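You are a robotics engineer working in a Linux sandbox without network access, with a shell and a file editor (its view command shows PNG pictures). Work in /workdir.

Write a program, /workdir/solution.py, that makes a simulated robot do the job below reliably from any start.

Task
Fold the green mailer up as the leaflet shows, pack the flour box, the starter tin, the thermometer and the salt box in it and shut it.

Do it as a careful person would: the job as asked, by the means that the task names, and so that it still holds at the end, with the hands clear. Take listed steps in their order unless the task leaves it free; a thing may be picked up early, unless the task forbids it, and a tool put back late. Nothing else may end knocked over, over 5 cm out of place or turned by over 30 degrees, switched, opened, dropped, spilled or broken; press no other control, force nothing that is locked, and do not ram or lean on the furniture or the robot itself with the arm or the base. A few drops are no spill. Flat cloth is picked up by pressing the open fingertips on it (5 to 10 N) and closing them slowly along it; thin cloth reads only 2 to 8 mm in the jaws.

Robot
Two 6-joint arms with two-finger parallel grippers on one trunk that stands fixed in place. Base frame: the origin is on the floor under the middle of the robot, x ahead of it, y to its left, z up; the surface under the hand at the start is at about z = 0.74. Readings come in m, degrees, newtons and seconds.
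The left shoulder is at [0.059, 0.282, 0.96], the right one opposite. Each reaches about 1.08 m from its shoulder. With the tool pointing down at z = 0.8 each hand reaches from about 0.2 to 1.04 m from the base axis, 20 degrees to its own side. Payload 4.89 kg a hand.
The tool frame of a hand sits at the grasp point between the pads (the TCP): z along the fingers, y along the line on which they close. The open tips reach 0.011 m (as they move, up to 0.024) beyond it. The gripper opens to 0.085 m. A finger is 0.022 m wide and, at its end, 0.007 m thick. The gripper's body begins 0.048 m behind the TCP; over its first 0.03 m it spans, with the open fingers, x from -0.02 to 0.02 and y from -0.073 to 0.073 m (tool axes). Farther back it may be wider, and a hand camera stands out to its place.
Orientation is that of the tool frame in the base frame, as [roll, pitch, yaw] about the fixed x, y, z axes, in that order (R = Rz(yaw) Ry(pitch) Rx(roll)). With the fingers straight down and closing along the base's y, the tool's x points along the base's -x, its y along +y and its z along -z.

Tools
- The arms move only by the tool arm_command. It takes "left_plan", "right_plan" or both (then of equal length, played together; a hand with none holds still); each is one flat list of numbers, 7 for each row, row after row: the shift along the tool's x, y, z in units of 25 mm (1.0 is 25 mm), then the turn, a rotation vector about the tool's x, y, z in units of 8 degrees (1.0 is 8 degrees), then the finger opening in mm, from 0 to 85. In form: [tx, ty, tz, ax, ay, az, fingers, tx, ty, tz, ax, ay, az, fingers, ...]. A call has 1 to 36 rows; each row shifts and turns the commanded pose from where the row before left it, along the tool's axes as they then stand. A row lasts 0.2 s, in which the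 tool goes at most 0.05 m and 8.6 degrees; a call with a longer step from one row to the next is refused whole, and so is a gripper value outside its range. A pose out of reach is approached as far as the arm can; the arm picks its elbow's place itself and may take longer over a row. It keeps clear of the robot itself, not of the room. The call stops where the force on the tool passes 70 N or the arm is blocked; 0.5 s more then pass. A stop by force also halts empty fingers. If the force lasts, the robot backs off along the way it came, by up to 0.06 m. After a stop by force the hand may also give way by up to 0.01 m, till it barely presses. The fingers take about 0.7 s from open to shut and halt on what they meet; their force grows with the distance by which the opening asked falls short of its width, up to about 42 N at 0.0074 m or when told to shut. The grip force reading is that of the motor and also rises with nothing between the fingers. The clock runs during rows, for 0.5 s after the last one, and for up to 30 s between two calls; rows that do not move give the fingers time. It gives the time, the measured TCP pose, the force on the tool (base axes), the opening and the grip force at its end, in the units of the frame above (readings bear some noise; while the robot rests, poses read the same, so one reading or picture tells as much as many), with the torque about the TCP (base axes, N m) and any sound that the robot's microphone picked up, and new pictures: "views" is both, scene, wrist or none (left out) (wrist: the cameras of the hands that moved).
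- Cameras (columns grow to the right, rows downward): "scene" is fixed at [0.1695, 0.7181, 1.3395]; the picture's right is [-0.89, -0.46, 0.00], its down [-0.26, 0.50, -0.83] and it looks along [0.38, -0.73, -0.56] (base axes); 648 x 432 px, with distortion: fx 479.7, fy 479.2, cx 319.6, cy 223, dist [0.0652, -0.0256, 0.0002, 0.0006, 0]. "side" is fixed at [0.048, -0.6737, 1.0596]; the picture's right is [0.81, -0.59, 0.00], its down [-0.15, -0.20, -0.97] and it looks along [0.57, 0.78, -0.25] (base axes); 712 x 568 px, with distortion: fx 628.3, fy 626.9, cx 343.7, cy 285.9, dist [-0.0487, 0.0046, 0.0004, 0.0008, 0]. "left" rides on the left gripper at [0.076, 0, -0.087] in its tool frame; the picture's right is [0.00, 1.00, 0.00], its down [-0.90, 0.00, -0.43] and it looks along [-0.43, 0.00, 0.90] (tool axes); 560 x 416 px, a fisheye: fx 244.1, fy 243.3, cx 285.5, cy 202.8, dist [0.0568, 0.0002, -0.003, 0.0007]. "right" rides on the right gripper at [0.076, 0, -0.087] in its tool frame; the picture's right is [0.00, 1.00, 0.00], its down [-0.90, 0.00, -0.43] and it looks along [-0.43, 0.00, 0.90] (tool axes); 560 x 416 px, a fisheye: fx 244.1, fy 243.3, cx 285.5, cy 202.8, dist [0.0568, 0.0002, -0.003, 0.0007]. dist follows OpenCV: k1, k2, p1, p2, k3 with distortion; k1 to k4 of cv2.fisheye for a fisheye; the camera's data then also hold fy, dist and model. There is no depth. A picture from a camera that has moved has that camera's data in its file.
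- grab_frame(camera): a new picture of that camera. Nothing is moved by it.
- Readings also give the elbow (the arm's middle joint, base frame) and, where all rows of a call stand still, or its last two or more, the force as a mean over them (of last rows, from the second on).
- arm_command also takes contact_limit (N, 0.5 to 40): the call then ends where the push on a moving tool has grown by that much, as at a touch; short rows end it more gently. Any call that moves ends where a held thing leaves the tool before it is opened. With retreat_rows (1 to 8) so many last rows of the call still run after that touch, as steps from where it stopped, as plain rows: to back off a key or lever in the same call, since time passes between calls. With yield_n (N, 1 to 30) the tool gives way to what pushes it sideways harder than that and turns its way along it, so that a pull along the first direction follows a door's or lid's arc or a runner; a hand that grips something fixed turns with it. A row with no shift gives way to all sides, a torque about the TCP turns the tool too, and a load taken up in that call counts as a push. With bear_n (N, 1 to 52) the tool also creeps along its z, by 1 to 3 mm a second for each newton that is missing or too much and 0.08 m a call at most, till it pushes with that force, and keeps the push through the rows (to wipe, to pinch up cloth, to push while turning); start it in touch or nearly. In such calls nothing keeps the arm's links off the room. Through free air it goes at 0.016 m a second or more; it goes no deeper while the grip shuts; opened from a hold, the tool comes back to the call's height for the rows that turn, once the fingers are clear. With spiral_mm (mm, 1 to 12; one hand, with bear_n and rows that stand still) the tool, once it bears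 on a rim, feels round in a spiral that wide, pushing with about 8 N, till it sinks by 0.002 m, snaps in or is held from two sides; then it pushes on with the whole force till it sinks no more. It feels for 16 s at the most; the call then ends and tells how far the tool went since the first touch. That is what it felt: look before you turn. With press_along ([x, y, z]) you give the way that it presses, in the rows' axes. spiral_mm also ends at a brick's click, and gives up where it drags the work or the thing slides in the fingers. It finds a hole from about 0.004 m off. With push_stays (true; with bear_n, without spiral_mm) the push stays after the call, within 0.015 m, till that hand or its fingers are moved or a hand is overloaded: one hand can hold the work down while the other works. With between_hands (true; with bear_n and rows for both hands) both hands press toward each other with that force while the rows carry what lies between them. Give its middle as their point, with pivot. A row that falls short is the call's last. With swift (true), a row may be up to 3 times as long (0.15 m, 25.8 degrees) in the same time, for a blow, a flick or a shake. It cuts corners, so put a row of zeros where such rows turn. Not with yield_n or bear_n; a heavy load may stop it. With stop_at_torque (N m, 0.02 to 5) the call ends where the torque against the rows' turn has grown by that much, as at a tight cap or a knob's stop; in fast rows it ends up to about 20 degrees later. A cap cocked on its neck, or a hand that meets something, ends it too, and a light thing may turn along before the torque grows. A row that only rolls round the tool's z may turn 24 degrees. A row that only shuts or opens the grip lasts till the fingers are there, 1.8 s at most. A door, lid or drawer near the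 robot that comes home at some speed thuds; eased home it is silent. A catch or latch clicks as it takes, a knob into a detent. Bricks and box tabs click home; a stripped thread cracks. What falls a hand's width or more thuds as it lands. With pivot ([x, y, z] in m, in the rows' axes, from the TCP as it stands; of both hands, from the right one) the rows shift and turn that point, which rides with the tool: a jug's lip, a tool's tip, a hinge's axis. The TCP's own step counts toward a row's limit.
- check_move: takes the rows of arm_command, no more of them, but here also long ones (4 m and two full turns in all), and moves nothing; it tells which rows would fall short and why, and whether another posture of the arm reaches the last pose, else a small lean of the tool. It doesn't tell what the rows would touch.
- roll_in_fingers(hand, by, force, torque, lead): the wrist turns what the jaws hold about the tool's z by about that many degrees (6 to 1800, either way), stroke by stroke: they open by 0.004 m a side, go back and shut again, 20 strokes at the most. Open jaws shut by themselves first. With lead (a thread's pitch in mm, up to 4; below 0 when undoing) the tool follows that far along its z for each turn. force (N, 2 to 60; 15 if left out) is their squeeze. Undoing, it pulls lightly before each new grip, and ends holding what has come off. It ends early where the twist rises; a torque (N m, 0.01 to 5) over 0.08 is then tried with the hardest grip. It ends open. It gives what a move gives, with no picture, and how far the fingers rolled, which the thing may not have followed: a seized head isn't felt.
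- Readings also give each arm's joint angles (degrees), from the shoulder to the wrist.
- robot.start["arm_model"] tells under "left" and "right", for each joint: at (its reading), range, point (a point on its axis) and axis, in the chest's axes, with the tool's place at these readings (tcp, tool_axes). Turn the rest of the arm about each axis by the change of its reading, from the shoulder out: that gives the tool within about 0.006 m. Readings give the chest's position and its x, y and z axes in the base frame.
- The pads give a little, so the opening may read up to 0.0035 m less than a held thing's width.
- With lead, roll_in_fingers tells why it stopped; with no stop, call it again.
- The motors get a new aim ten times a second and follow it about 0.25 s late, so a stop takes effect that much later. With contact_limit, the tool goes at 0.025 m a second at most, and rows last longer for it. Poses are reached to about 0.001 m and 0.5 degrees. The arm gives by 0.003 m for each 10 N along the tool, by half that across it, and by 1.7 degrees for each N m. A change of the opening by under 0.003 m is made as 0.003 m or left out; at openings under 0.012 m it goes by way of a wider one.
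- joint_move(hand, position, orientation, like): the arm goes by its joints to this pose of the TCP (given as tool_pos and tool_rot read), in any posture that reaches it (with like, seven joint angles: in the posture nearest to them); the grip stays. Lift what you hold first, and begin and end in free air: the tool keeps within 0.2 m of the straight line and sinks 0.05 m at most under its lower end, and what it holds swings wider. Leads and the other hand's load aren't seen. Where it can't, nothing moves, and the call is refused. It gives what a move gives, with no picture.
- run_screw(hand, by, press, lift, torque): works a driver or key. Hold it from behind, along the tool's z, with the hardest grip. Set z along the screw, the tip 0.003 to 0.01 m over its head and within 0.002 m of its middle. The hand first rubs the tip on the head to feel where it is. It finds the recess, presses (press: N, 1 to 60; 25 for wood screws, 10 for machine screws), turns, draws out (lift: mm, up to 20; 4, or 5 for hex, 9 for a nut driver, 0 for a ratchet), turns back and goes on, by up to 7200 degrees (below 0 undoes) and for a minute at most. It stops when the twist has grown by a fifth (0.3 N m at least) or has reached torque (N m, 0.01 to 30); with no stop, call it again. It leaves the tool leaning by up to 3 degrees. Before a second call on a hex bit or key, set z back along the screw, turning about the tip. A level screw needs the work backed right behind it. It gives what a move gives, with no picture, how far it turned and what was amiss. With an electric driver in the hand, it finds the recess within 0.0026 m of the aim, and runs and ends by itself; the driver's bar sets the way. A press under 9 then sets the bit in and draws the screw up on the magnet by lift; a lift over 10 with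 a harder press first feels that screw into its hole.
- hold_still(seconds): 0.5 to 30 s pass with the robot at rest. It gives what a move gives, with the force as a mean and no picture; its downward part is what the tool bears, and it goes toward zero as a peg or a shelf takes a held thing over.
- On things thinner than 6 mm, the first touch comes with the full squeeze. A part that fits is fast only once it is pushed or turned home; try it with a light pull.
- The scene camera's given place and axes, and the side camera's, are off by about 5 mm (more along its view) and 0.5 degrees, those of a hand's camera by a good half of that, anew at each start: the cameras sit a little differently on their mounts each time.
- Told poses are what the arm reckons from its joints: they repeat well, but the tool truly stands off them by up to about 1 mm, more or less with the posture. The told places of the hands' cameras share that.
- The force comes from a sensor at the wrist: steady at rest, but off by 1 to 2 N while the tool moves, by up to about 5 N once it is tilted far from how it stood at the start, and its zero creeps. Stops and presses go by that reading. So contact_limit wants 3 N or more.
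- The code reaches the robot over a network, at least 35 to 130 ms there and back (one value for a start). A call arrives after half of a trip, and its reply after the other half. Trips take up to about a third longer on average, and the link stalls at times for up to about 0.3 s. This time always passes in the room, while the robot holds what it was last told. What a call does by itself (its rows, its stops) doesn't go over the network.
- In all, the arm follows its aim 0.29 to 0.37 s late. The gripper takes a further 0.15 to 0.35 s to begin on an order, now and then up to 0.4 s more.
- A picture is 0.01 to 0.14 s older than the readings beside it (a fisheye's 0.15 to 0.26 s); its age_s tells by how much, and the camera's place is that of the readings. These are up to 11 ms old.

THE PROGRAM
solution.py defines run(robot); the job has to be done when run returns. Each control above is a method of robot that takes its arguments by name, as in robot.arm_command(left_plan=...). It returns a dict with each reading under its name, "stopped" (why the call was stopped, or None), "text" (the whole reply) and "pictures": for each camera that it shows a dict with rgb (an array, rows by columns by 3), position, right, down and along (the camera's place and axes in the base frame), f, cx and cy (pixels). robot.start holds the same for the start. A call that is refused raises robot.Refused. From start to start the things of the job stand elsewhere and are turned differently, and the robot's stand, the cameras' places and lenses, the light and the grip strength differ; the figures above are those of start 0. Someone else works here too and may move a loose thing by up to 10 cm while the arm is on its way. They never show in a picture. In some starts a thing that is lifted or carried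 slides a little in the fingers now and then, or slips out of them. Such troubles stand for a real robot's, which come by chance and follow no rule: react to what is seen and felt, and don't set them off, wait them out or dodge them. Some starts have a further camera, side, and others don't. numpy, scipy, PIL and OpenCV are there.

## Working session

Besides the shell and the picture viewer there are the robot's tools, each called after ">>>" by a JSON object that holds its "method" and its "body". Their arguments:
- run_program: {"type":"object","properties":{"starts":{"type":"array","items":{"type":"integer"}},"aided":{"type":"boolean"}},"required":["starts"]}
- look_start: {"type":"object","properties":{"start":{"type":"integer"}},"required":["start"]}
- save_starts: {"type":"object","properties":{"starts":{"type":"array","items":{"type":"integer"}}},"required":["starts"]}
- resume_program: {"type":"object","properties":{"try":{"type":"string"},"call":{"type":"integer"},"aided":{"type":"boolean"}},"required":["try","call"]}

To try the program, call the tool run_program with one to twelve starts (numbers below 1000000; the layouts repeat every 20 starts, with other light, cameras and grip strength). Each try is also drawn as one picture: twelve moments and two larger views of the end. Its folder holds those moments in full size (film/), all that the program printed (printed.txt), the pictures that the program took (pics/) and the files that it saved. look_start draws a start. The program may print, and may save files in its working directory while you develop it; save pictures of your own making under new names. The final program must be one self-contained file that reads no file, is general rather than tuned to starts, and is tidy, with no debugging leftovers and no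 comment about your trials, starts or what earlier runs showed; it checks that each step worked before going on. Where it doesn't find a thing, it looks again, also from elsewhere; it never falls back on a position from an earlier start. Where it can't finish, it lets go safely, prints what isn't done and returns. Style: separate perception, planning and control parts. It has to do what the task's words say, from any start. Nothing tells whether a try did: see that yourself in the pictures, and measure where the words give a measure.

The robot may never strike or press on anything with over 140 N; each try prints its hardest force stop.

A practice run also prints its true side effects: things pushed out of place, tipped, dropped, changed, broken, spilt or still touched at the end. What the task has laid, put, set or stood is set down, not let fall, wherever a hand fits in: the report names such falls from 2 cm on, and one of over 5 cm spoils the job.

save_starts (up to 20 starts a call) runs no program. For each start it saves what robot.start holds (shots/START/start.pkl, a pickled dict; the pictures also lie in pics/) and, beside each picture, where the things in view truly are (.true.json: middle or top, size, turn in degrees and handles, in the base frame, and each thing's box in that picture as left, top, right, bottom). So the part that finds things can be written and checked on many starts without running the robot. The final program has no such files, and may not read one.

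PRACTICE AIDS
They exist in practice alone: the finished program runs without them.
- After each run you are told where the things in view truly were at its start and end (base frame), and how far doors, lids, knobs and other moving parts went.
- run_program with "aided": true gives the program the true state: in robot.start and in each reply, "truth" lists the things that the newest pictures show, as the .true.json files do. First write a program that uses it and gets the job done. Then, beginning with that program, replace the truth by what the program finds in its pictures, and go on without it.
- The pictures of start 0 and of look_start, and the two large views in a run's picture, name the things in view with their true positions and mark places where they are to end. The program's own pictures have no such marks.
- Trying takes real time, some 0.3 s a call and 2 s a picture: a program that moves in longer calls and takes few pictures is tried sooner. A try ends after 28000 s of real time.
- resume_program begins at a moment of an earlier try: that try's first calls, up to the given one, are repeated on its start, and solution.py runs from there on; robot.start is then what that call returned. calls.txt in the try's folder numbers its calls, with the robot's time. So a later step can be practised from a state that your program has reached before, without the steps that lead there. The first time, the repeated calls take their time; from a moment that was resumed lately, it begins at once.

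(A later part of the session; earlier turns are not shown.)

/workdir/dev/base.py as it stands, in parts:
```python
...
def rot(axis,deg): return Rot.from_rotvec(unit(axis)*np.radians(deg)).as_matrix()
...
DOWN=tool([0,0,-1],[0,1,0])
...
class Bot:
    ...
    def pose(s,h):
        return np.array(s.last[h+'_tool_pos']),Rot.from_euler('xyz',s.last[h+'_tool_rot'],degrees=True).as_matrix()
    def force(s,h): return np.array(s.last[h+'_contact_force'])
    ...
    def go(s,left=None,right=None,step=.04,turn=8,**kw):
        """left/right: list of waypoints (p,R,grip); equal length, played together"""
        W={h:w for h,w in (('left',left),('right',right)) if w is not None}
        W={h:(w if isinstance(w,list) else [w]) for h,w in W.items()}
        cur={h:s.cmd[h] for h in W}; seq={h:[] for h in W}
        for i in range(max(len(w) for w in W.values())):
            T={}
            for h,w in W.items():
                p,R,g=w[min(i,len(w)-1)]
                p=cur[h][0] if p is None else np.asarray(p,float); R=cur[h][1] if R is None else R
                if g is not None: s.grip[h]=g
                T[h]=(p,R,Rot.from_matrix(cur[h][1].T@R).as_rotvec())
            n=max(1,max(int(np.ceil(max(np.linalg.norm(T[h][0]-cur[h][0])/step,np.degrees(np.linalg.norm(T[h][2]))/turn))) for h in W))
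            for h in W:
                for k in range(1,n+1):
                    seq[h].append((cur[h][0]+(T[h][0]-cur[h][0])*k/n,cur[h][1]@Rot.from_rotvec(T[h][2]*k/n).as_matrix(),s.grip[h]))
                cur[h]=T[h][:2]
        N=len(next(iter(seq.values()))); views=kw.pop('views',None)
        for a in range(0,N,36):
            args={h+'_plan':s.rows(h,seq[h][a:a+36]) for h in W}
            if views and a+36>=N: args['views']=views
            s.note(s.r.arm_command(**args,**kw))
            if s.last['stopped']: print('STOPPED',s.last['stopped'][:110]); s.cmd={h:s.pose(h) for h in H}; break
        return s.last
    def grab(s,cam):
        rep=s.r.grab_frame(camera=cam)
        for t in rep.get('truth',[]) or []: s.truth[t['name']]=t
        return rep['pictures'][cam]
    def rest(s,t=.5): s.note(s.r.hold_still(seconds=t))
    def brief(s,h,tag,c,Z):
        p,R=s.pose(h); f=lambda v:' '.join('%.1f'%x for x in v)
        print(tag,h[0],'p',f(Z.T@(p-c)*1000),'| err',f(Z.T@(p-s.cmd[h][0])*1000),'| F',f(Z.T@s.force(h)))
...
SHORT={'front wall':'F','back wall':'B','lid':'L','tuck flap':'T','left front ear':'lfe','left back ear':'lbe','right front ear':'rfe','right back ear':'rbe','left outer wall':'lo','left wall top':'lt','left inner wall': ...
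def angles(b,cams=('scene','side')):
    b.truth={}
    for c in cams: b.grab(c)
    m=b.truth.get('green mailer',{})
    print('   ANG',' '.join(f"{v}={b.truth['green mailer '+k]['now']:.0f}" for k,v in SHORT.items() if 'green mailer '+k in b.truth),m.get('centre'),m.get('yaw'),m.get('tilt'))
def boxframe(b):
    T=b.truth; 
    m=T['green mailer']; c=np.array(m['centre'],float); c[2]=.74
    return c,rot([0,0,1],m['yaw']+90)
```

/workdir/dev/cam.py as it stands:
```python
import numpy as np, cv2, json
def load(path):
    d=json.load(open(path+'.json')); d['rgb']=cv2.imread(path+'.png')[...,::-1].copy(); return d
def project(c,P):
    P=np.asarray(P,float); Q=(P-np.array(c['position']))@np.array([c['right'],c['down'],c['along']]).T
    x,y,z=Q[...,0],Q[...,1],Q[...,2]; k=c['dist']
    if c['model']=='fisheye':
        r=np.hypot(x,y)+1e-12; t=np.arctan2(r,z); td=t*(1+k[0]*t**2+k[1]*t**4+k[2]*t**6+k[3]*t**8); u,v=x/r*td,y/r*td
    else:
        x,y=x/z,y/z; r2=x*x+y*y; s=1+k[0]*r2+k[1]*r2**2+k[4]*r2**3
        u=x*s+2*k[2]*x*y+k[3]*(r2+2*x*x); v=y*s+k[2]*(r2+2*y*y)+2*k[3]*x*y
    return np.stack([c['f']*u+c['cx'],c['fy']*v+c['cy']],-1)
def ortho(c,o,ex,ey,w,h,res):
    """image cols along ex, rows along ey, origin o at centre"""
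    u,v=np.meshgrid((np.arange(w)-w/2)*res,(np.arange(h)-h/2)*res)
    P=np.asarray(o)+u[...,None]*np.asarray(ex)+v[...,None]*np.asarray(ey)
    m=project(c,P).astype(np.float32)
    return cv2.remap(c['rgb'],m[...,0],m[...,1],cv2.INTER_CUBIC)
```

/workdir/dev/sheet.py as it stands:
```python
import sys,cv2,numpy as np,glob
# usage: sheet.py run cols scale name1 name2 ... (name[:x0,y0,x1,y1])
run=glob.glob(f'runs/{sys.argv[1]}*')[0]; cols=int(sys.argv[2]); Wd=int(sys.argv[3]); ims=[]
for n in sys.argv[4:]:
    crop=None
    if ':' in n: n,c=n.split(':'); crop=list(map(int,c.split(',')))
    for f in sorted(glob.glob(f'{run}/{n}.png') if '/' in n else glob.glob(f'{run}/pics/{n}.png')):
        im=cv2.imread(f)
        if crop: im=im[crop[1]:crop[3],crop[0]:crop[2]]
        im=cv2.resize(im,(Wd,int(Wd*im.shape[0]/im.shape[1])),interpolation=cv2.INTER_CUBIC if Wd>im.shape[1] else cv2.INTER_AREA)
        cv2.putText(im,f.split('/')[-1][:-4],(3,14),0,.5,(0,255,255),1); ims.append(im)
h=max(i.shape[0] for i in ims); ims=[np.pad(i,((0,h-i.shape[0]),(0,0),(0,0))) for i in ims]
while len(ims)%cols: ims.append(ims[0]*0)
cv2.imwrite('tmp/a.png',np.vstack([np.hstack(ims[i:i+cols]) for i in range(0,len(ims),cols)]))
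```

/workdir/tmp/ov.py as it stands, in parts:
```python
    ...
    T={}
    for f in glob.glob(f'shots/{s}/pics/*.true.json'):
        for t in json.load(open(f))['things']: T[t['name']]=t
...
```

```bash
cd /workdir; head -20 runs/005*/printed.txt
```

```text
STOPPED stopped in row 1 (left hand): the force on the tool changed by as much as was asked; the commanded pose now li
touch l p 10.7 57.2 26.1 | err 0.0 0.0 0.0 | F -0.0 0.5 0.8
hold l p 10.9 57.0 25.3 | err 0.2 -0.2 7.2 | F -3.4 -0.3 19.3
 -112 r p -123.5 -25.0 24.7 | err -0.5 0.0 0.5 | F -0.2 0.4 0.0
 -111 r p -122.7 -24.8 24.0 | err -0.7 0.2 -0.2 | F -2.7 -0.2 1.3
 -110 r p -122.6 -24.9 24.0 | err -1.6 0.1 -0.2 | F -3.4 -0.4 0.6
 a3 r p -122.8 -25.0 26.6 | err -1.9 -0.0 -0.5 | F -3.7 -0.4 -1.0
   ANG F=2 B=0 lfe=0 lbe=0 rfe=-0 lo=0 lt=-0 li=-0 ro=0 lw=0 [0.477, 0.023, 0.741] -91.0 0
 a6 r p -121.2 -25.3 30.3 | err -0.5 -0.3 0.3 | F -0.2 -0.8 0.3
   ANG F=1 B=0 lfe=0 lbe=0 rfe=-0 lo=0 lt=-0 li=-0 ro=-0 lw=0 [0.477, 0.023, 0.741] -91.0 0
 a12 r p -120.5 -25.4 35.5 | err -0.7 -0.4 -0.2 | F -0.2 -0.2 -0.3
   ANG F=1 B=0 lfe=0 lbe=0 rfe=-0 lo=0 lt=-0 li=-0 ro=-0 lw=0 [0.477, 0.023, 0.741] -91.0 0
 a20 r p -118.3 -25.4 42.5 | err -0.5 -0.4 -0.2 | F -0.6 -0.3 -0.3
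   ANG F=1 B=0 lfe=0 lbe=0 rfe=-0 lo=0 lt=-0 li=-0 ro=-0 lw=0 [0.477, 0.023, 0.741] -91.0 0
 a30 r p -114.0 -25.5 50.8 | err 0.1 -0.5 -0.3 | F 0.1 -0.3 0.3
   ANG F=1 B=0 lfe=0 lbe=0 rfe=-0 lo=0 lt=-0 li=-0 ro=-0 lw=0 [0.477, 0.023, 0.741] -91.0 0
 a45 r p -105.0 -25.2 63.1 | err -0.2 -0.2 -0.3 | F -0.3 -0.3 -0.5
   ANG F=1 B=0 lfe=0 lbe=0 rfe=-0 lo=0 lt=-0 li=-0 ro=-0 lw=0 [0.477, 0.023, 0.741] -91.0 0
 a60 r p -93.6 -25.5 71.9 | err -0.3 -0.5 -0.4 | F -0.5 -0.0 -0.6
   ANG F=1 B=0 lfe=0 lbe=0 rfe=-0 lo=0 lt=-0 li=-0 ro=-0 lw=0 [0.477, 0.023, 0.741] -91.0 0
```

```bash
cd /workdir; cat >> dev/base.py <<'E'
def ang(b,key,cam='side'):
    b.truth={}; b.grab(cam)
    inv={v:k for k,v in SHORT.items()}
    return [b.truth.get('green mailer '+inv[k],{}).get('now') for k in key.split()]
E
cat > dev/e4.py <<'E'
def run(robot):
    b=Bot(robot)
    c,Z=boxframe(b); W=lambda *p: c+Z@np.array(p)/1000
    RL=Z@rot([1,0,0],-35)@rot([0,0,1],-90)@DOWN
    tip=lambda p,R,off: p-R@np.array(off)/1000
    o=(11,0,20)
    b.go(left=(tip(W(10,55,100),RL,o),RL,50),right=(W(-130,-25,130),Z@DOWN,0))
    b.go(left=(tip(W(10,55,15),RL,o),RL,50))
    b.go(left=(tip(W(10,55,-5),RL,o),RL,50),contact_limit=4)
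    b.go(left=(b.pose('left')[0]-[0,0,.012],RL,50),step=.002); b.brief('left','hold',c,Z)
    R=Z@DOWN; off=(-11,0,24.2); y=-25; g=0; z0=0
    P=lambda x,z: tip(W(x,y,z),R,off)
    b.go(right=(P(-120,10),R,g)); b.go(right=(P(-116,z0),R,g),step=.003); b.rest()
    for x in (-110,-108,-106):
        b.go(right=(P(x,z0),R,g)); b.rest(); b.brief('right',f' {x}',c,Z)
    r=51.5
    def arc(a,r): t=np.radians(a); return P(-54.5-r*np.cos(t),z0+r*np.sin(t))
    last=0
    for a in (3,6,12,21,30,45,60):
        b.go(right=[(arc(q,r),R,g) for q in np.arange(last+1.5,a+.1,1.5)]); last=a
        A=ang(b,'F'); b.brief('right',f' a{a} {A}',c,Z)
        if a>5 and A[0]<a/2: break
    else:
      for x,z in ((-70,40),(-56,40),(-45,40),(-35,35),(-25,28),(-20,20)):
        b.go(right=(P(x,z),R,g),step=.005); b.rest(); b.brief('right',f' push {ang(b,"F")}',c,Z)
        b.go(right=[(P(-60,max(z,35)),R,g),(P(-110,35),R,g)],step=.01); print(ang(b,'F'))
      b.rest(10); angles(b)
      b.rest(30); angles(b)
E
cat dev/base.py dev/e4.py > solution.py
```

```text
(no output)
```

>>> {"method": "run_program", "body": {"starts": [13], "aided": true}}

```text
start 13: the program ran to its end; ended at 24 s after 21 calls; force stops 0; side effects: starter kit is still touched; picture: runs/006_start13/film.png
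truly, at the start (base frame, m): green mailer middle [0.477, 0.023, 0.741], turned -91.0 degrees; flour box middle [0.673, 0.245, 0.748], turned -170.0 degrees; green mailer inside top [0.481, 0.022, 0.743], turned -91.0 degrees; starter tin middle [0.379, 0.282, 0.749], turned 147.0 degrees; thermometer middle [0.525, -0.288, 0.748], turned 8.0 degrees; salt box middle [0.377, -0.371, 0.748], turned 166.0 degrees; green mailer right inner wall middle [0.474, -0.164, 0.741], turned to 0.0 degrees (shut 90.0, open 0.0); green mailer right wall top middle [0.474, -0.132, 0.741], turned to 0.0 degrees (shut 90.0, open 0.0); letter o block middle [0.522, -0.465, 0.753], turned -170.0 degrees; green mailer right back ear middle [0.557, -0.092, 0.741], turned to 0.0 degrees (shut 90.0, open 0.0); green mailer right outer wall middle [0.475, -0.1, 0.741], turned to -0.0 degrees (shut 90.0, open 0.0); green mailer right lid wing middle [0.64, -0.083, 0.741], turned to 0.0 degrees (shut 90.0, open 0.0); letter h block middle [0.452, -0.475, 0.753], turned -87.0 degrees; warmer lid middle [0.637, 0.48, 0.755], turned -90.0 degrees; green mailer left lid wing middle [0.643, 0.123, 0.741], turned to 0.0 degrees (shut 90.0, open 0.0); green mailer right front ear middle [0.393, -0.09, 0.741], turned to -0.0 degrees (shut 90.0, open 0.0)
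truly, at the end (base frame, m): green mailer middle [0.479, 0.023, 0.741], turned -90.0 degrees; flour box middle [0.673, 0.245, 0.748], turned -170.0 degrees; green mailer inside top [0.483, 0.023, 0.743], turned -90.0 degrees; starter tin middle [0.379, 0.282, 0.749], turned 147.0 degrees; thermometer middle [0.525, -0.288, 0.748], turned 8.0 degrees; salt box middle [0.377, -0.371, 0.748], turned 166.0 degrees; green mailer front wall middle [0.397, 0.023, 0.741], turned to 0.0 degrees (shut 90.0, open 0.0); green mailer left outer wall middle [0.479, 0.146, 0.741], turned to 0.0 degrees (shut 90.0, open 0.0); green mailer left back ear middle [0.561, 0.137, 0.742], turned to 0.0 degrees (shut 90.0, open 0.0); green mailer back wall middle [0.563, 0.023, 0.742], turned to 0.0 degrees (shut 90.0, open 0.0); green mailer left wall top middle [0.479, 0.178, 0.742], turned to -0.0 degrees (shut 90.0, open 0.0); green mailer right front ear middle [0.398, -0.091, 0.742], turned to 0.0 degrees (shut 90.0, open 0.0); green mailer left front ear middle [0.398, 0.137, 0.741], turned to 0.0 degrees (shut 90.0, open 0.0); green mailer left inner wall middle [0.479, 0.21, 0.742], turned to -0.0 degrees (shut 90.0, open 0.0); green mailer right outer wall middle [0.479, -0.099, 0.742], turned to 0.4 degrees (shut 90.0, open 0.0); green mailer left lid wing middle [0.644, 0.127, 0.742], turned to 0.0 degrees (shut 90.0, open 0.0)
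truly, parts that move: green mailer right inner wall turns from 90 (shut) to 0 (open) degrees: 0 at the start, 0 to 0 on the way, 0 at the end; green mailer right wall top turns from 90 (shut) to 0 (open) degrees: 0 at the start, 0 to 0 on the way, 0 at the end; green mailer right back ear turns from 90 (shut) to 0 (open) degrees: 0 at the start, 0 to 0 on the way, 0 at the end; green mailer right outer wall turns from 90 (shut) to 0 (open) degrees: -0 at the start, -0 to 0.4 on the way, 0.4 at the end; green mailer right lid wing turns from 90 (shut) to 0 (open) degrees: 0 at the start, 0 to 0 on the way, 0 at the end; green mailer left lid wing turns from 90 (shut) to 0 (open) degrees: 0 at the start, 0 to 0 on the way, 0 at the end; green mailer right front ear turns from 90 (shut) to 0 (open) degrees: -0 at the start, -0 to -0 on the way, 0 at the end; green mailer left outer wall turns from 90 (shut) to 0 (open) degrees: -0 at the start, -0 to -0 on the way, 0 at the end
STOPPED stopped in row 1 (left hand): the force on the tool changed by as much as was asked; the commanded pose now li
hold l p 11.0 57.2 25.0 | err -0.0 0.4 10.8 | F -3.5 -2.5 31.0
 -110 r p -122.9 -24.9 24.5 | err -1.9 0.1 0.3 | F -5.4 -0.5 3.3
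 -108 r p -121.8 -25.6 24.3 | err -2.8 -0.6 0.1 | F -6.5 0.2 1.2
 -106 r p -121.2 -25.8 24.3 | err -4.2 -0.8 0.1 | F -11.7 -2.2 3.1
 a3 [1.3] r p -120.7 -26.1 25.8 | err -3.7 -1.1 -1.1 | F -8.7 -2.1 -0.3
 a6 [4.4] r p -120.4 -26.0 28.6 | err -3.6 -1.0 -1.0 | F -8.5 -2.1 -1.2
 a12 [8.5] r p -119.8 -25.9 33.1 | err -3.9 -0.9 -1.8 | F -9.4 -3.6 -1.7
 a21 [0.0] r p -113.7 -24.8 42.7 | err -0.1 0.2 0.0 | F -0.6 -0.7 -0.3
```

```bash
cd /workdir; cat > dev/e4.py <<'E'
def run(robot):
    b=Bot(robot)
    c,Z=boxframe(b); W=lambda *p: c+Z@np.array(p)/1000
    RL=Z@rot([1,0,0],-35)@rot([0,0,1],-90)@DOWN
    tip=lambda p,R,off: p-R@np.array(off)/1000
    o=(11,0,20)
    b.go(left=(tip(W(10,45,100),RL,o),RL,50),right=(W(-130,-25,130),Z@DOWN,0))
    b.go(left=(tip(W(10,45,15),RL,o),RL,50))
    b.go(left=(tip(W(10,45,-5),RL,o),RL,50),contact_limit=4)
    b.go(left=(b.pose('left')[0]-[0,0,.015],RL,50),step=.002); b.brief('left','hold',c,Z)
    off=(-11,0,24.2); y=-22; g=0; z0=-.3
    def P(x,z,lean=0):
        R=Z@rot([0,1,0],-lean)@DOWN
        return (tip(W(x,y,z),R,off),R,g)
    for comp,da,lean in ((3,8,0),(4,8,.5),(5,8,1),(5,5,-1)):
        b.go(right=[P(-120,60),P(-120,10)]); b.go(right=P(-116,z0),step=.003); b.rest()
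        for x in np.arange(-112,-100,1.):
            b.go(right=P(x,z0))
            if (Z.T@b.force('right'))[0]<-2*comp: break
        b.brief('right',f' {x}',c,Z)
        r=-x-54.5
        def arc(a,r): t=np.radians(a); return P(-54.5-r*np.cos(t),z0+r*np.sin(t),min(a,25)*lean)
        b.go(right=[arc(q,r-q*.05) for q in np.arange(da/2,45,da)])
        A=ang(b,'F'); b.brief('right',f' {comp,da,lean} {A}',c,Z)
        if A[0]>20: break
    else: return
    b.go(right=P(-110,35),step=.005); print(ang(b,'F'))
    b.go(right=P(-110,15),step=.005); print(ang(b,'F'))
    for x,z in ((-70,40),(-56,40),(-45,40),(-35,35),(-25,28),(-20,20)):
        b.go(right=P(x,z),step=.005); b.rest(); b.brief('right',f' push {ang(b,"F")}',c,Z)
        b.go(right=[P(-60,max(z,35)),P(-110,20)],step=.01); print(ang(b,'F'))
    b.rest(10); angles(b)
    b.rest(30); angles(b)
E
cat dev/base.py dev/e4.py > solution.py
```

```text
(no output)
```

>>> {"method": "run_program", "body": {"starts": [13], "aided": true}}

```text
start 13: the program ran to its end; ended at 65 s after 58 calls; force stops 1, the hardest at 70 N; side effects: starter kit is still touched; picture: runs/007_start13/film.png
truly, at the start (base frame, m): green mailer middle [0.477, 0.023, 0.741], turned -91.0 degrees; flour box middle [0.673, 0.245, 0.748], turned -170.0 degrees; green mailer inside top [0.481, 0.022, 0.743], turned -91.0 degrees; starter tin middle [0.379, 0.282, 0.749], turned 147.0 degrees; thermometer middle [0.525, -0.288, 0.748], turned 8.0 degrees; salt box middle [0.377, -0.371, 0.748], turned 166.0 degrees; green mailer right inner wall middle [0.474, -0.164, 0.741], turned to 0.0 degrees (shut 90.0, open 0.0); green mailer right wall top middle [0.474, -0.132, 0.741], turned to 0.0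 degrees (shut 90.0, open 0.0); letter o block middle [0.522, -0.465, 0.753], turned -170.0 degrees; green mailer right back ear middle [0.557, -0.092, 0.741], turned to 0.0 degrees (shut 90.0, open 0.0); green mailer right outer wall middle [0.475, -0.1, 0.741], turned to -0.0 degrees (shut 90.0, open 0.0); green mailer right lid wing middle [0.64, -0.083, 0.741], turned to 0.0 degrees (shut 90.0, open 0.0); letter h block middle [0.452, -0.475, 0.753], turned -87.0 degrees; warmer lid middle [0.637, 0.48, 0.755], turned -90.0 degrees; green mailer left lid wing middle [0.643, 0.123, 0.741], turned to 0.0 degrees (shut 90.0, open 0.0); green mailer right front ear middle [0.393, -0.09, 0.741], turned to -0.0 degrees (shut 90.0, open 0.0)
truly, at the end (base frame, m): green mailer middle [0.489, 0.023, 0.741], turned -88.0 degrees; flour box middle [0.673, 0.245, 0.748], turned -170.0 degrees; green mailer inside top [0.493, 0.023, 0.743], turned -88.0 degrees; starter tin middle [0.379, 0.282, 0.749], turned 147.0 degrees; thermometer middle [0.525, -0.288, 0.748], turned 8.0 degrees; salt box middle [0.377, -0.371, 0.748], turned 166.0 degrees; green mailer front wall middle [0.406, 0.021, 0.744], turned to 5.1 degrees (shut 90.0, open 0.0); green mailer left outer wall middle [0.485, 0.146, 0.742], turned to 0.2 degrees (shut 90.0, open 0.0); green mailer back wall middle [0.572, 0.026, 0.742], turned to 0.0 degrees (shut 90.0, open 0.0); green mailer left back ear middle [0.567, 0.139, 0.742], turned to 0.0 degrees (shut 90.0, open 0.0); green mailer left wall top middle [0.484, 0.178, 0.742], turned to -0.0 degrees (shut 90.0, open 0.0); green mailer right front ear middle [0.41, -0.093, 0.744], turned to -0.0 degrees (shut 90.0, open 0.0); green mailer left front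 ear middle [0.404, 0.134, 0.744], turned to 0.0 degrees (shut 90.0, open 0.0); green mailer left inner wall middle [0.483, 0.21, 0.742], turned to -0.0 degrees (shut 90.0, open 0.0); green mailer right outer wall middle [0.492, -0.099, 0.742], turned to 0.0 degrees (shut 90.0, open 0.0); green mailer lid middle [0.653, 0.028, 0.742], turned to -0.0 degrees (shut 90.0, open 0.0)
truly, parts that move: green mailer right inner wall turns from 90 (shut) to 0 (open) degrees: 0 at the start, 0 to 0 on the way, 0 at the end; green mailer right wall top turns from 90 (shut) to 0 (open) degrees: 0 at the start, 0 to 0 on the way, 0 at the end; green mailer right back ear turns from 90 (shut) to 0 (open) degrees: 0 at the start, 0 to 0 on the way, 0 at the end; green mailer right outer wall turns from 90 (shut) to 0 (open) degrees: -0 at the start, -0 to 0.3 on the way, 0 at the end; green mailer right lid wing turns from 90 (shut) to 0 (open) degrees: 0 at the start, 0 to 0 on the way, 0 at the end; green mailer left lid wing turns from 90 (shut) to 0 (open) degrees: 0 at the start, 0 to 0 on the way, 0 at the end; green mailer right front ear turns from 90 (shut) to 0 (open) degrees: -0 at the start, -0 to -0 on the way, -0 at the end; green mailer front wall turns from 90 (shut) to 0 (open) degrees: 0 at the start, 0 to 5.1 on the way, 5.1 at the end
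STOPPED stopped in row 1 (left hand): the force on the tool changed by as much as was asked; the commanded pose now li
hold l p 11.5 47.4 25.0 | err 0.7 0.1 13.9 | F -4.5 -2.9 39.5
 -109.0 r p -122.8 -21.9 24.0 | err -2.8 0.1 0.1 | F -7.0 -0.5 1.3
 (3, 8, 0) [0.0] r p -104.0 -22.4 60.3 | err -0.9 -0.4 0.1 | F 0.2 -0.6 -0.7
 -107.0 r p -122.2 -22.1 24.3 | err -4.2 -0.1 0.4 | F -11.5 -0.6 1.5
STOPPED stopped in row 6 (left hand): the force on the tool passed its limit at 70 N (the readings are from after the 
 (4, 8, 0.5) [2.5] r p -119.8 -23.4 43.3 | err 0.0 0.0 0.0 | F -0.7 -0.0 0.5
 -101.0 r p -112.9 -22.0 24.2 | err -0.9 0.0 0.3 | F -4.1 -1.2 0.4
 (5, 8, 1) [5.1] r p -106.2 -21.8 48.2 | err 0.3 0.2 0.4 | F -1.5 0.1 0.4
 -101.0 r p -111.9 -21.3 24.0 | err 0.1 0.7 0.1 | F 0.2 -0.1 0.3
 (5, 5, -1) [5.1] r p -86.9 -21.4 56.1 | err 0.0 0.6 -0.2 | F 1.1 -0.2 0.0
```

```bash
cd /workdir; ls runs/007*/pics | grep png | tr '\n' ' '; ls runs/007*/film | tr '\n' ' '; sed -n 20,32p runs/007*/calls.txt; python3 dev/sheet.py 007 3 600 'film/0[3-8]*'
```

```text
000_left.png 000_right.png 000_scene.png 000_side.png 016_side.png 029_side.png 049_side.png 069_side.png 00_0s.png 01_6s.png 02_12s.png 03_19s.png 04_25s.png 05_30s.png 06_41s.png 07_47s.png 08_53s.png 09_58s.png 10_65s.png 11_65s.png 20 26.6 s arm_command
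21 27.5 s arm_command
22 28.4 s arm_command
23 30.2 s arm_command
24 30.2 s grab_frame
25 31.8 s arm_command
26 33.3 s arm_command
27 34.4 s hold_still
28 35.3 s arm_command
29 36.2 s arm_command
30 37.1 s arm_command
31 38.0 s arm_command
32 38.9 s arm_command
```

View /workdir/tmp/a.png

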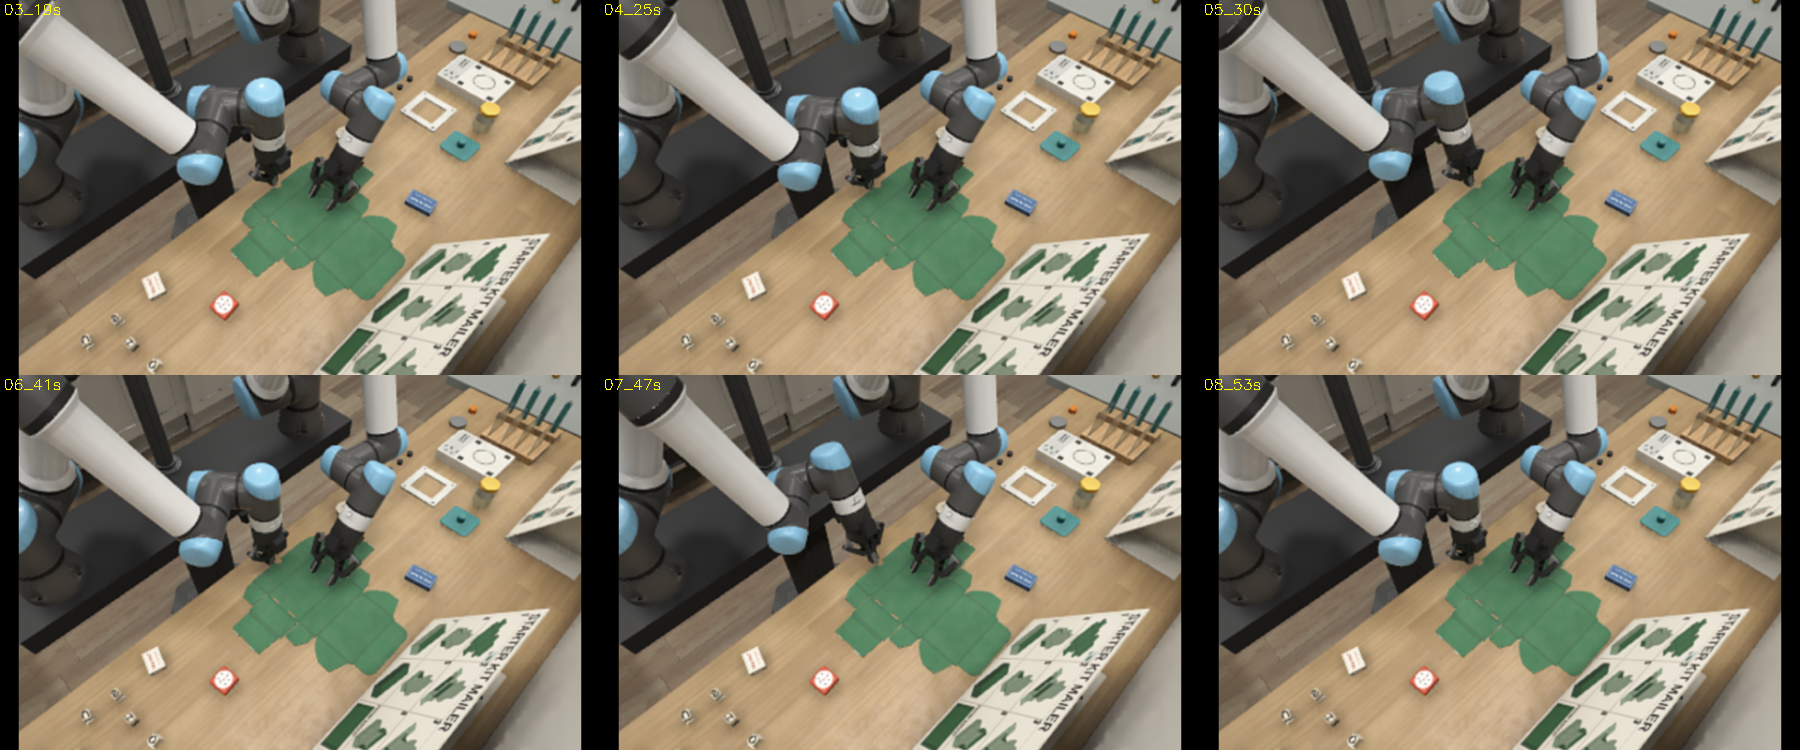

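```bash
cd /workdir; python3 - <<'E'
import sys; sys.path.insert(0,'dev')
from cam import *
import glob
ims=[]
for s in (13,0,16,5):
    T={t['name']:t for f in glob.glob(f'shots/{s}/pics/*.true.json') for t in json.load(open(f))['things']}
    c=load(f'shots/{s}/pics/000_right')
    im=ortho(c,[.6,0,.74],[0,-1,0],[-1,0,0],480,400,.002)[...,::-1].copy()
    for x in np.arange(.3,1,.1): cv2.line(im,(0,int(200-(x-.6)/.002)),(480,int(200-(x-.6)/.002)),(255,0,0),1); cv2.putText(im,'%.1f'%x,(0,int(200-(x-.6)/.002)),0,.4,(0,0,255),1)
    ims.append(im)
cv2.imwrite('tmp/a.png',np.vstack([np.hstack(ims[:2]),np.hstack(ims[2:])]))
E
```

```text
(no output)
```

View /workdir/tmp/a.png

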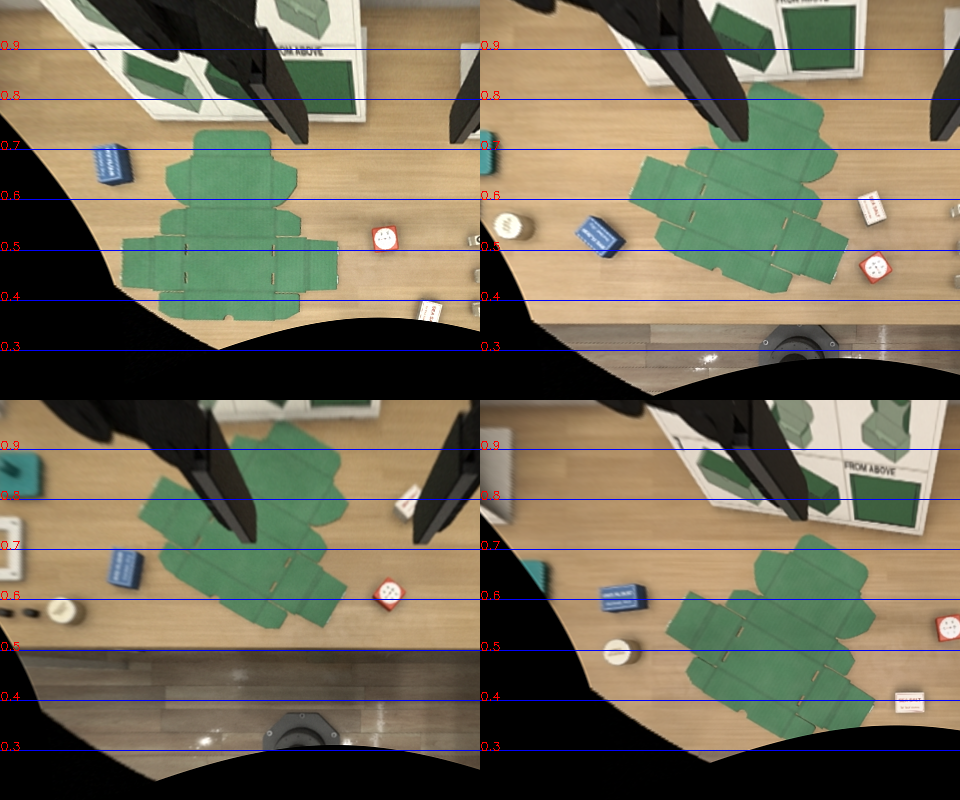

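```bash
cd /workdir; cat >> dev/cam.py <<'E'
def rays(c,uv):
    uv=np.asarray(uv,float).reshape(-1,1,2); K=np.array([[c['f'],0,c['cx']],[0,c['fy'],c['cy']],[0,0,1]])
    n=(cv2.fisheye.undistortPoints(uv,K,np.array(c['dist'],float)) if c['model']=='fisheye' else cv2.undistortPoints(uv,K,np.array(c['dist'],float))).reshape(-1,2)
    return np.c_[n,np.ones(len(n))]@np.array([c['right'],c['down'],c['along']])
def onplane(c,uv,z):
    d=rays(c,uv); o=np.array(c['position']); return o+d*((z-o[2])/d[:,2])[:,None]
E
python3 -c "
import sys; sys.path.insert(0,'dev')
from cam import *
c=load('runs/003_start13/pics/028_right'); print(onplane(c,[[392,130],[386,220]],.74))"
cat > dev/e5.py <<'E'
def run(robot):
    b=Bot(robot)
    c,Z=boxframe(b); W=lambda *p: c+Z@np.array(p)/1000
    RL=Z@rot([1,0,0],-35)@rot([0,0,1],-90)@DOWN
    tip=lambda p,R,off: p-R@np.array(off)/1000
    o=(11,0,20)
    b.go(left=(W(30,0,100),Z@DOWN,85))
    b.go(left=(W(30,0,30),Z@DOWN,85))
    b.go(left=(W(30,0,0),Z@DOWN,85),contact_limit=4); b.brief('left','touch',c,Z)
    p=b.pose('left')[0]-[0,0,.002]
    b.go(left=(p,Z@DOWN,85)); b.brief('left','press',c,Z)
    b.go(left=(p-Z@[.105,0,0],Z@DOWN,85),step=.01); b.brief('left','drag',c,Z)
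    b.go(left=(p+Z@[-.105,0,.08],Z@DOWN,85)); angles(b); c,Z=boxframe(b)
    b.go(left=(tip(W(10,45,100),RL,o),RL,50),right=(W(-130,-25,130),Z@DOWN,0))
    b.go(left=(tip(W(10,45,15),RL,o),RL,50))
    b.go(left=(tip(W(10,45,-5),RL,o),RL,50),contact_limit=4)
    b.go(left=(b.pose('left')[0]-[0,0,.007],RL,50),step=.002); b.brief('left','hold',c,Z)
    off=(-11,0,24.2); y=-30; g=0
    def P(x,z,lean=0):
        R=Z@rot([0,1,0],-lean)@DOWN
        return (tip(W(x,y,z),R,off),R,g)
    def arc(a,r,lean): t=np.radians(a); return P(-54.5-r*np.cos(t)-1.5*np.sin(t),1.5+r*np.sin(t)-1.5*np.cos(t),lean)
    b.go(right=[P(-125,30,40),P(-125,-15,40),P(-105,-15,40)],step=.02); b.rest(); b.brief('right','free',c,Z)
    last=-10
    for a in (0,10,20,40,60,90,105,120,135):
        b.go(right=[arc(q,48,np.interp(q,[20,90],[40,0])) for q in np.arange(max(last-40,-10),a+.1,5)]); b.rest(); b.brief('right',f' push {a} {ang(b,"F")}',c,Z); last=a
        b.go(right=[arc(q,48,np.interp(q,[20,90],[40,0])) for q in np.arange(a,max(a-45,-10)-.1,-5)]); print('   rel',ang(b,'F'))
    b.rest(10); angles(b)
    b.rest(30); angles(b)
E
cat dev/base.py dev/e5.py > solution.py
```

```text
[[ 0.30204975 -0.08225672  0.74      ]
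 [ 0.29703736 -0.01980158  0.74      ]]
```

>>> {"method": "run_program", "body": {"starts": [13], "aided": true}}

```text
start 13: the program ran to its end; ended at 121 s after 65 calls; force stops 0; side effects: starter kit is still touched; picture: runs/008_start13/film.png
truly, at the start (base frame, m): green mailer middle [0.477, 0.023, 0.741], turned -91.0 degrees; flour box middle [0.673, 0.245, 0.748], turned -170.0 degrees; green mailer inside top [0.481, 0.022, 0.743], turned -91.0 degrees; starter tin middle [0.379, 0.282, 0.749], turned 147.0 degrees; thermometer middle [0.525, -0.288, 0.748], turned 8.0 degrees; salt box middle [0.377, -0.371, 0.748], turned 166.0 degrees; green mailer right inner wall middle [0.474, -0.164, 0.741], turned to 0.0 degrees (shut 90.0, open 0.0); green mailer right wall top middle [0.474, -0.132, 0.741], turned to 0.0 degrees (shut 90.0, open 0.0); letter o block middle [0.522, -0.465, 0.753], turned -170.0 degrees; green mailer right back ear middle [0.557, -0.092, 0.741], turned to 0.0 degrees (shut 90.0, open 0.0); green mailer right outer wall middle [0.475, -0.1, 0.741], turned to -0.0 degrees (shut 90.0, open 0.0); green mailer right lid wing middle [0.64, -0.083, 0.741], turned to 0.0 degrees (shut 90.0, open 0.0); letter h block middle [0.452, -0.475, 0.753], turned -87.0 degrees; warmer lid middle [0.637, 0.48, 0.755], turned -90.0 degrees; green mailer left lid wing middle [0.643, 0.123, 0.741], turned to 0.0 degrees (shut 90.0, open 0.0); green mailer right front ear middle [0.393, -0.09, 0.741], turned to -0.0 degrees (shut 90.0, open 0.0)
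truly, at the end (base frame, m): green mailer middle [0.415, 0.022, 0.741], turned -91.0 degrees; flour box middle [0.673, 0.245, 0.748], turned -170.0 degrees; green mailer inside top [0.419, 0.022, 0.743], turned -91.0 degrees; starter tin middle [0.379, 0.282, 0.749], turned 147.0 degrees; thermometer middle [0.525, -0.288, 0.748], turned 8.0 degrees; salt box middle [0.377, -0.371, 0.748], turned 166.0 degrees; green mailer left outer wall middle [0.417, 0.145, 0.742], turned to 0.1 degrees (shut 90.0, open 0.0); green mailer back wall middle [0.498, 0.021, 0.741], turned to 0.0 degrees (shut 90.0, open 0.0); green mailer left back ear middle [0.498, 0.135, 0.742], turned to 0.0 degrees (shut 90.0, open 0.0); green mailer front wall middle [0.332, 0.023, 0.742], turned to 0.1 degrees (shut 90.0, open 0.0); green mailer left wall top middle [0.417, 0.177, 0.742], turned to -0.0 degrees (shut 90.0, open 0.0); green mailer left front ear middle [0.335, 0.137, 0.742], turned to 0.3 degrees (shut 90.0, open 0.0); green mailer left inner wall middle [0.417, 0.209, 0.742], turned to -0.0 degrees (shut 90.0, open 0.0); green mailer right front ear middle [0.332, -0.09, 0.742], turned to -0.0 degrees (shut 90.0, open 0.0); green mailer lid middle [0.579, 0.02, 0.742], turned to -0.0 degrees (shut 90.0, open 0.0); green mailer left lid wing middle [0.581, 0.124, 0.742], turned to 0.1 degrees (shut 90.0, open 0.0)
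truly, parts that move: green mailer right inner wall turns from 90 (shut) to 0 (open) degrees: 0 at the start, 0 to 0 on the way, 0 at the end; green mailer right wall top turns from 90 (shut) to 0 (open) degrees: 0 at the start, 0 to 0 on the way, 0 at the end; green mailer right back ear turns from 90 (shut) to 0 (open) degrees: 0 at the start, 0 to 0 on the way, 0 at the end; green mailer right outer wall turns from 90 (shut) to 0 (open) degrees: -0 at the start, -0 to 0.1 on the way, 0 at the end; green mailer right lid wing turns from 90 (shut) to 0 (open) degrees: 0 at the start, 0 to 0 on the way, 0 at the end; green mailer left lid wing turns from 90 (shut) to 0 (open) degrees: 0 at the start, 0 to 0.1 on the way, 0.1 at the end; green mailer right front ear turns from 90 (shut) to 0 (open) degrees: -0 at the start, -0 to -0 on the way, -0 at the end; green mailer back wall turns from 90 (shut) to 0 (open) degrees: -0 at the start, -0 to -0 on the way, 0 at the end
STOPPED stopped in row 1 (left hand): the force on the tool changed by as much as was asked; the commanded pose now li
touch l p 30.3 -0.4 13.4 | err 0.0 0.0 0.0 | F -0.5 0.2 1.6
press l p 30.2 -0.4 13.3 | err -0.1 -0.0 1.9 | F -0.9 0.9 5.2
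drag l p -73.5 0.0 13.7 | err 1.2 0.4 2.3 | F 3.0 -0.0 4.9
   ANG F=0 B=0 lfe=0 lbe=0 rfe=0 rbe=0 lo=0 lt=0 ro=0 rt=0 [0.415, 0.022, 0.742] -91.0 0
STOPPED stopped in row 1 (left hand): the force on the tool changed by as much as was asked; the commanded pose now li
hold l p 10.5 47.7 25.3 | err 0.6 -0.2 6.3 | F -2.8 -0.4 21.2
free r p -147.7 -29.4 48.2 | err -18.7 0.6 51.7 | F -1.3 0.6 0.4
 push 0 [0.1] r p -144.2 -29.7 63.0 | err -17.7 0.3 51.5 | F -1.4 0.6 0.1
   rel [0.1]
 push 10 [0.1] r p -143.5 -29.3 71.6 | err -17.5 0.7 51.8 | F -1.4 0.7 0.7
   rel [0.1]
 push 20 [0.1] r p -141.4 -29.5 79.2 | err -17.3 0.5 51.2 | F -1.5 -0.0 -0.4
   rel [0.1]
 push 40 [0.1] r p -129.6 -29.3 98.0 | err -16.1 0.7 50.8 | F -0.9 0.4 0.1
   rel [0.1]
 push 60 [0.1] r p -113.1 -29.5 112.1 | err -15.7 0.5 49.9 | F -0.3 -0.1 0.2
   rel [0.1]
 push 90 [0.1] r p -81.9 -29.3 122.3 | err -14.9 0.7 48.6 | F 0.0 0.0 0.0
   rel [0.1]
 push 105 [0.1] r p -69.6 -29.7 120.2 | err -15.1 0.3 47.7 | F 0.2 -0.3 0.5
   rel [0.1]
 push 120 [0.1] r p -58.3 -29.8 115.6 | err -15.5 0.2 47.6 | F 0.2 -0.2 0.2
   rel [0.1]
 push 135 [0.1] r p -48.6 -29.4 107.0 | err -16.0 0.6 46.3 | F -0.1 -0.4 0.8
   rel [0.1]
   ANG F=0 B=0 L=-0 lfe=0 lbe=0 rfe=0 lo=0 lt=0 li=-0 lw=0 [0.415, 0.022, 0.741] -91.0 0
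   ANG F=0 B=0 L=-0 lfe=0 lbe=0 rfe=-0 lo=0 lt=-0 li=-0 lw=0 [0.415, 0.022, 0.741] -91.0 0
```

```bash
cd /workdir; head -8 runs/008*/printed.txt
```

```text
STOPPED stopped in row 1 (left hand): the force on the tool changed by as much as was asked; the commanded pose now li
touch l p 30.3 -0.4 13.4 | err 0.0 0.0 0.0 | F -0.5 0.2 1.6
press l p 30.2 -0.4 13.3 | err -0.1 -0.0 1.9 | F -0.9 0.9 5.2
drag l p -73.5 0.0 13.7 | err 1.2 0.4 2.3 | F 3.0 -0.0 4.9
   ANG F=0 B=0 lfe=0 lbe=0 rfe=0 rbe=0 lo=0 lt=0 ro=0 rt=0 [0.415, 0.022, 0.742] -91.0 0
STOPPED stopped in row 1 (left hand): the force on the tool changed by as much as was asked; the commanded pose now li
hold l p 10.5 47.7 25.3 | err 0.6 -0.2 6.3 | F -2.8 -0.4 21.2
free r p -147.7 -29.4 48.2 | err -18.7 0.6 51.7 | F -1.3 0.6 0.4
```

```bash
cd /workdir; python3 - <<'E'
s=open('dev/base.py').read()
s=s.replace("            if s.last['stopped']:","""            extra=[l for l in s.last['text'].split('\\n') if not l.startswith(('left_','right_','chest','time_s','left joints','right joints','stopped'))]
            if extra: print('NOTE',[e[:260] for e in extra])
            if s.last['stopped']:""")
open('dev/base.py','w').write(s)
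E
cat > dev/e4.py <<'E'
def run(robot):
    b=Bot(robot)
    c,Z=boxframe(b); W=lambda *p: c+Z@np.array(p)/1000
    RL=Z@rot([0,1,0],20)@DOWN
    tip=lambda p,R,off: p-R@np.array(off)/1000
    o=(-11,0,11)
    b.go(left=(tip(W(40,0,100),RL,o),RL,85),right=(W(-140,-25,130),Z@DOWN,0))
    b.go(left=(tip(W(40,0,15),RL,o),RL,85))
    b.go(left=(tip(W(40,0,-5),RL,o),RL,85),contact_limit=4)
    b.go(left=(b.pose('left')[0]-[0,0,.010],RL,85),step=.002); b.brief('left','hold',c,Z)
    off=(-11,0,24.2); y=-22; g=0; z0=-.3
    def P(x,z,lean=0):
        R=Z@rot([0,1,0],-lean)@DOWN
        return (tip(W(x,y,z),R,off),R,g)
    def arc(a,r,lean=0): t=np.radians(a); return P(-54.5-r*np.cos(t),z0+r*np.sin(t),lean)
    for N in (10,14):
        b.go(right=[P(-125,60),P(-125,10)]); b.go(right=P(-116,z0),step=.003); b.rest()
        for x in np.arange(-110,-100,1.):
            b.go(right=P(x,z0))
            if (Z.T@b.force('right'))[0]<-N: break
        b.brief('right',f' {x}',c,Z)
        r=-x-54.5
        for a in range(4,41,4):
            b.go(right=[arc(q,r) for q in (a-2,a)])
            A=ang(b,'F'); b.brief('right',f' {a} {A} L{Z.T@b.force("left")}',c,Z)
            if A[0]<a-10: break
        else: break
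    else: return
    b.go(right=P(-125,35),step=.005); print(ang(b,'F'))
    b.go(right=P(-125,5,15),step=.005); print(ang(b,'F'))
    last=40
    for a in (60,90,105,120,135):
        b.go(right=[arc(q,48,15) for q in np.arange(max(last-40,8),a+.1,5)]); b.rest(); b.brief('right',f' push {a} {ang(b,"F")}',c,Z); last=a
        b.go(right=[arc(q,48,15) for q in np.arange(a,max(a-45,8)-.1,-5)]); print('   rel',ang(b,'F'))
    b.rest(10); print(ang(b,'F'))
    b.rest(30); angles(b)
E
cat dev/base.py dev/e4.py > solution.py
```

```text
(no output)
```

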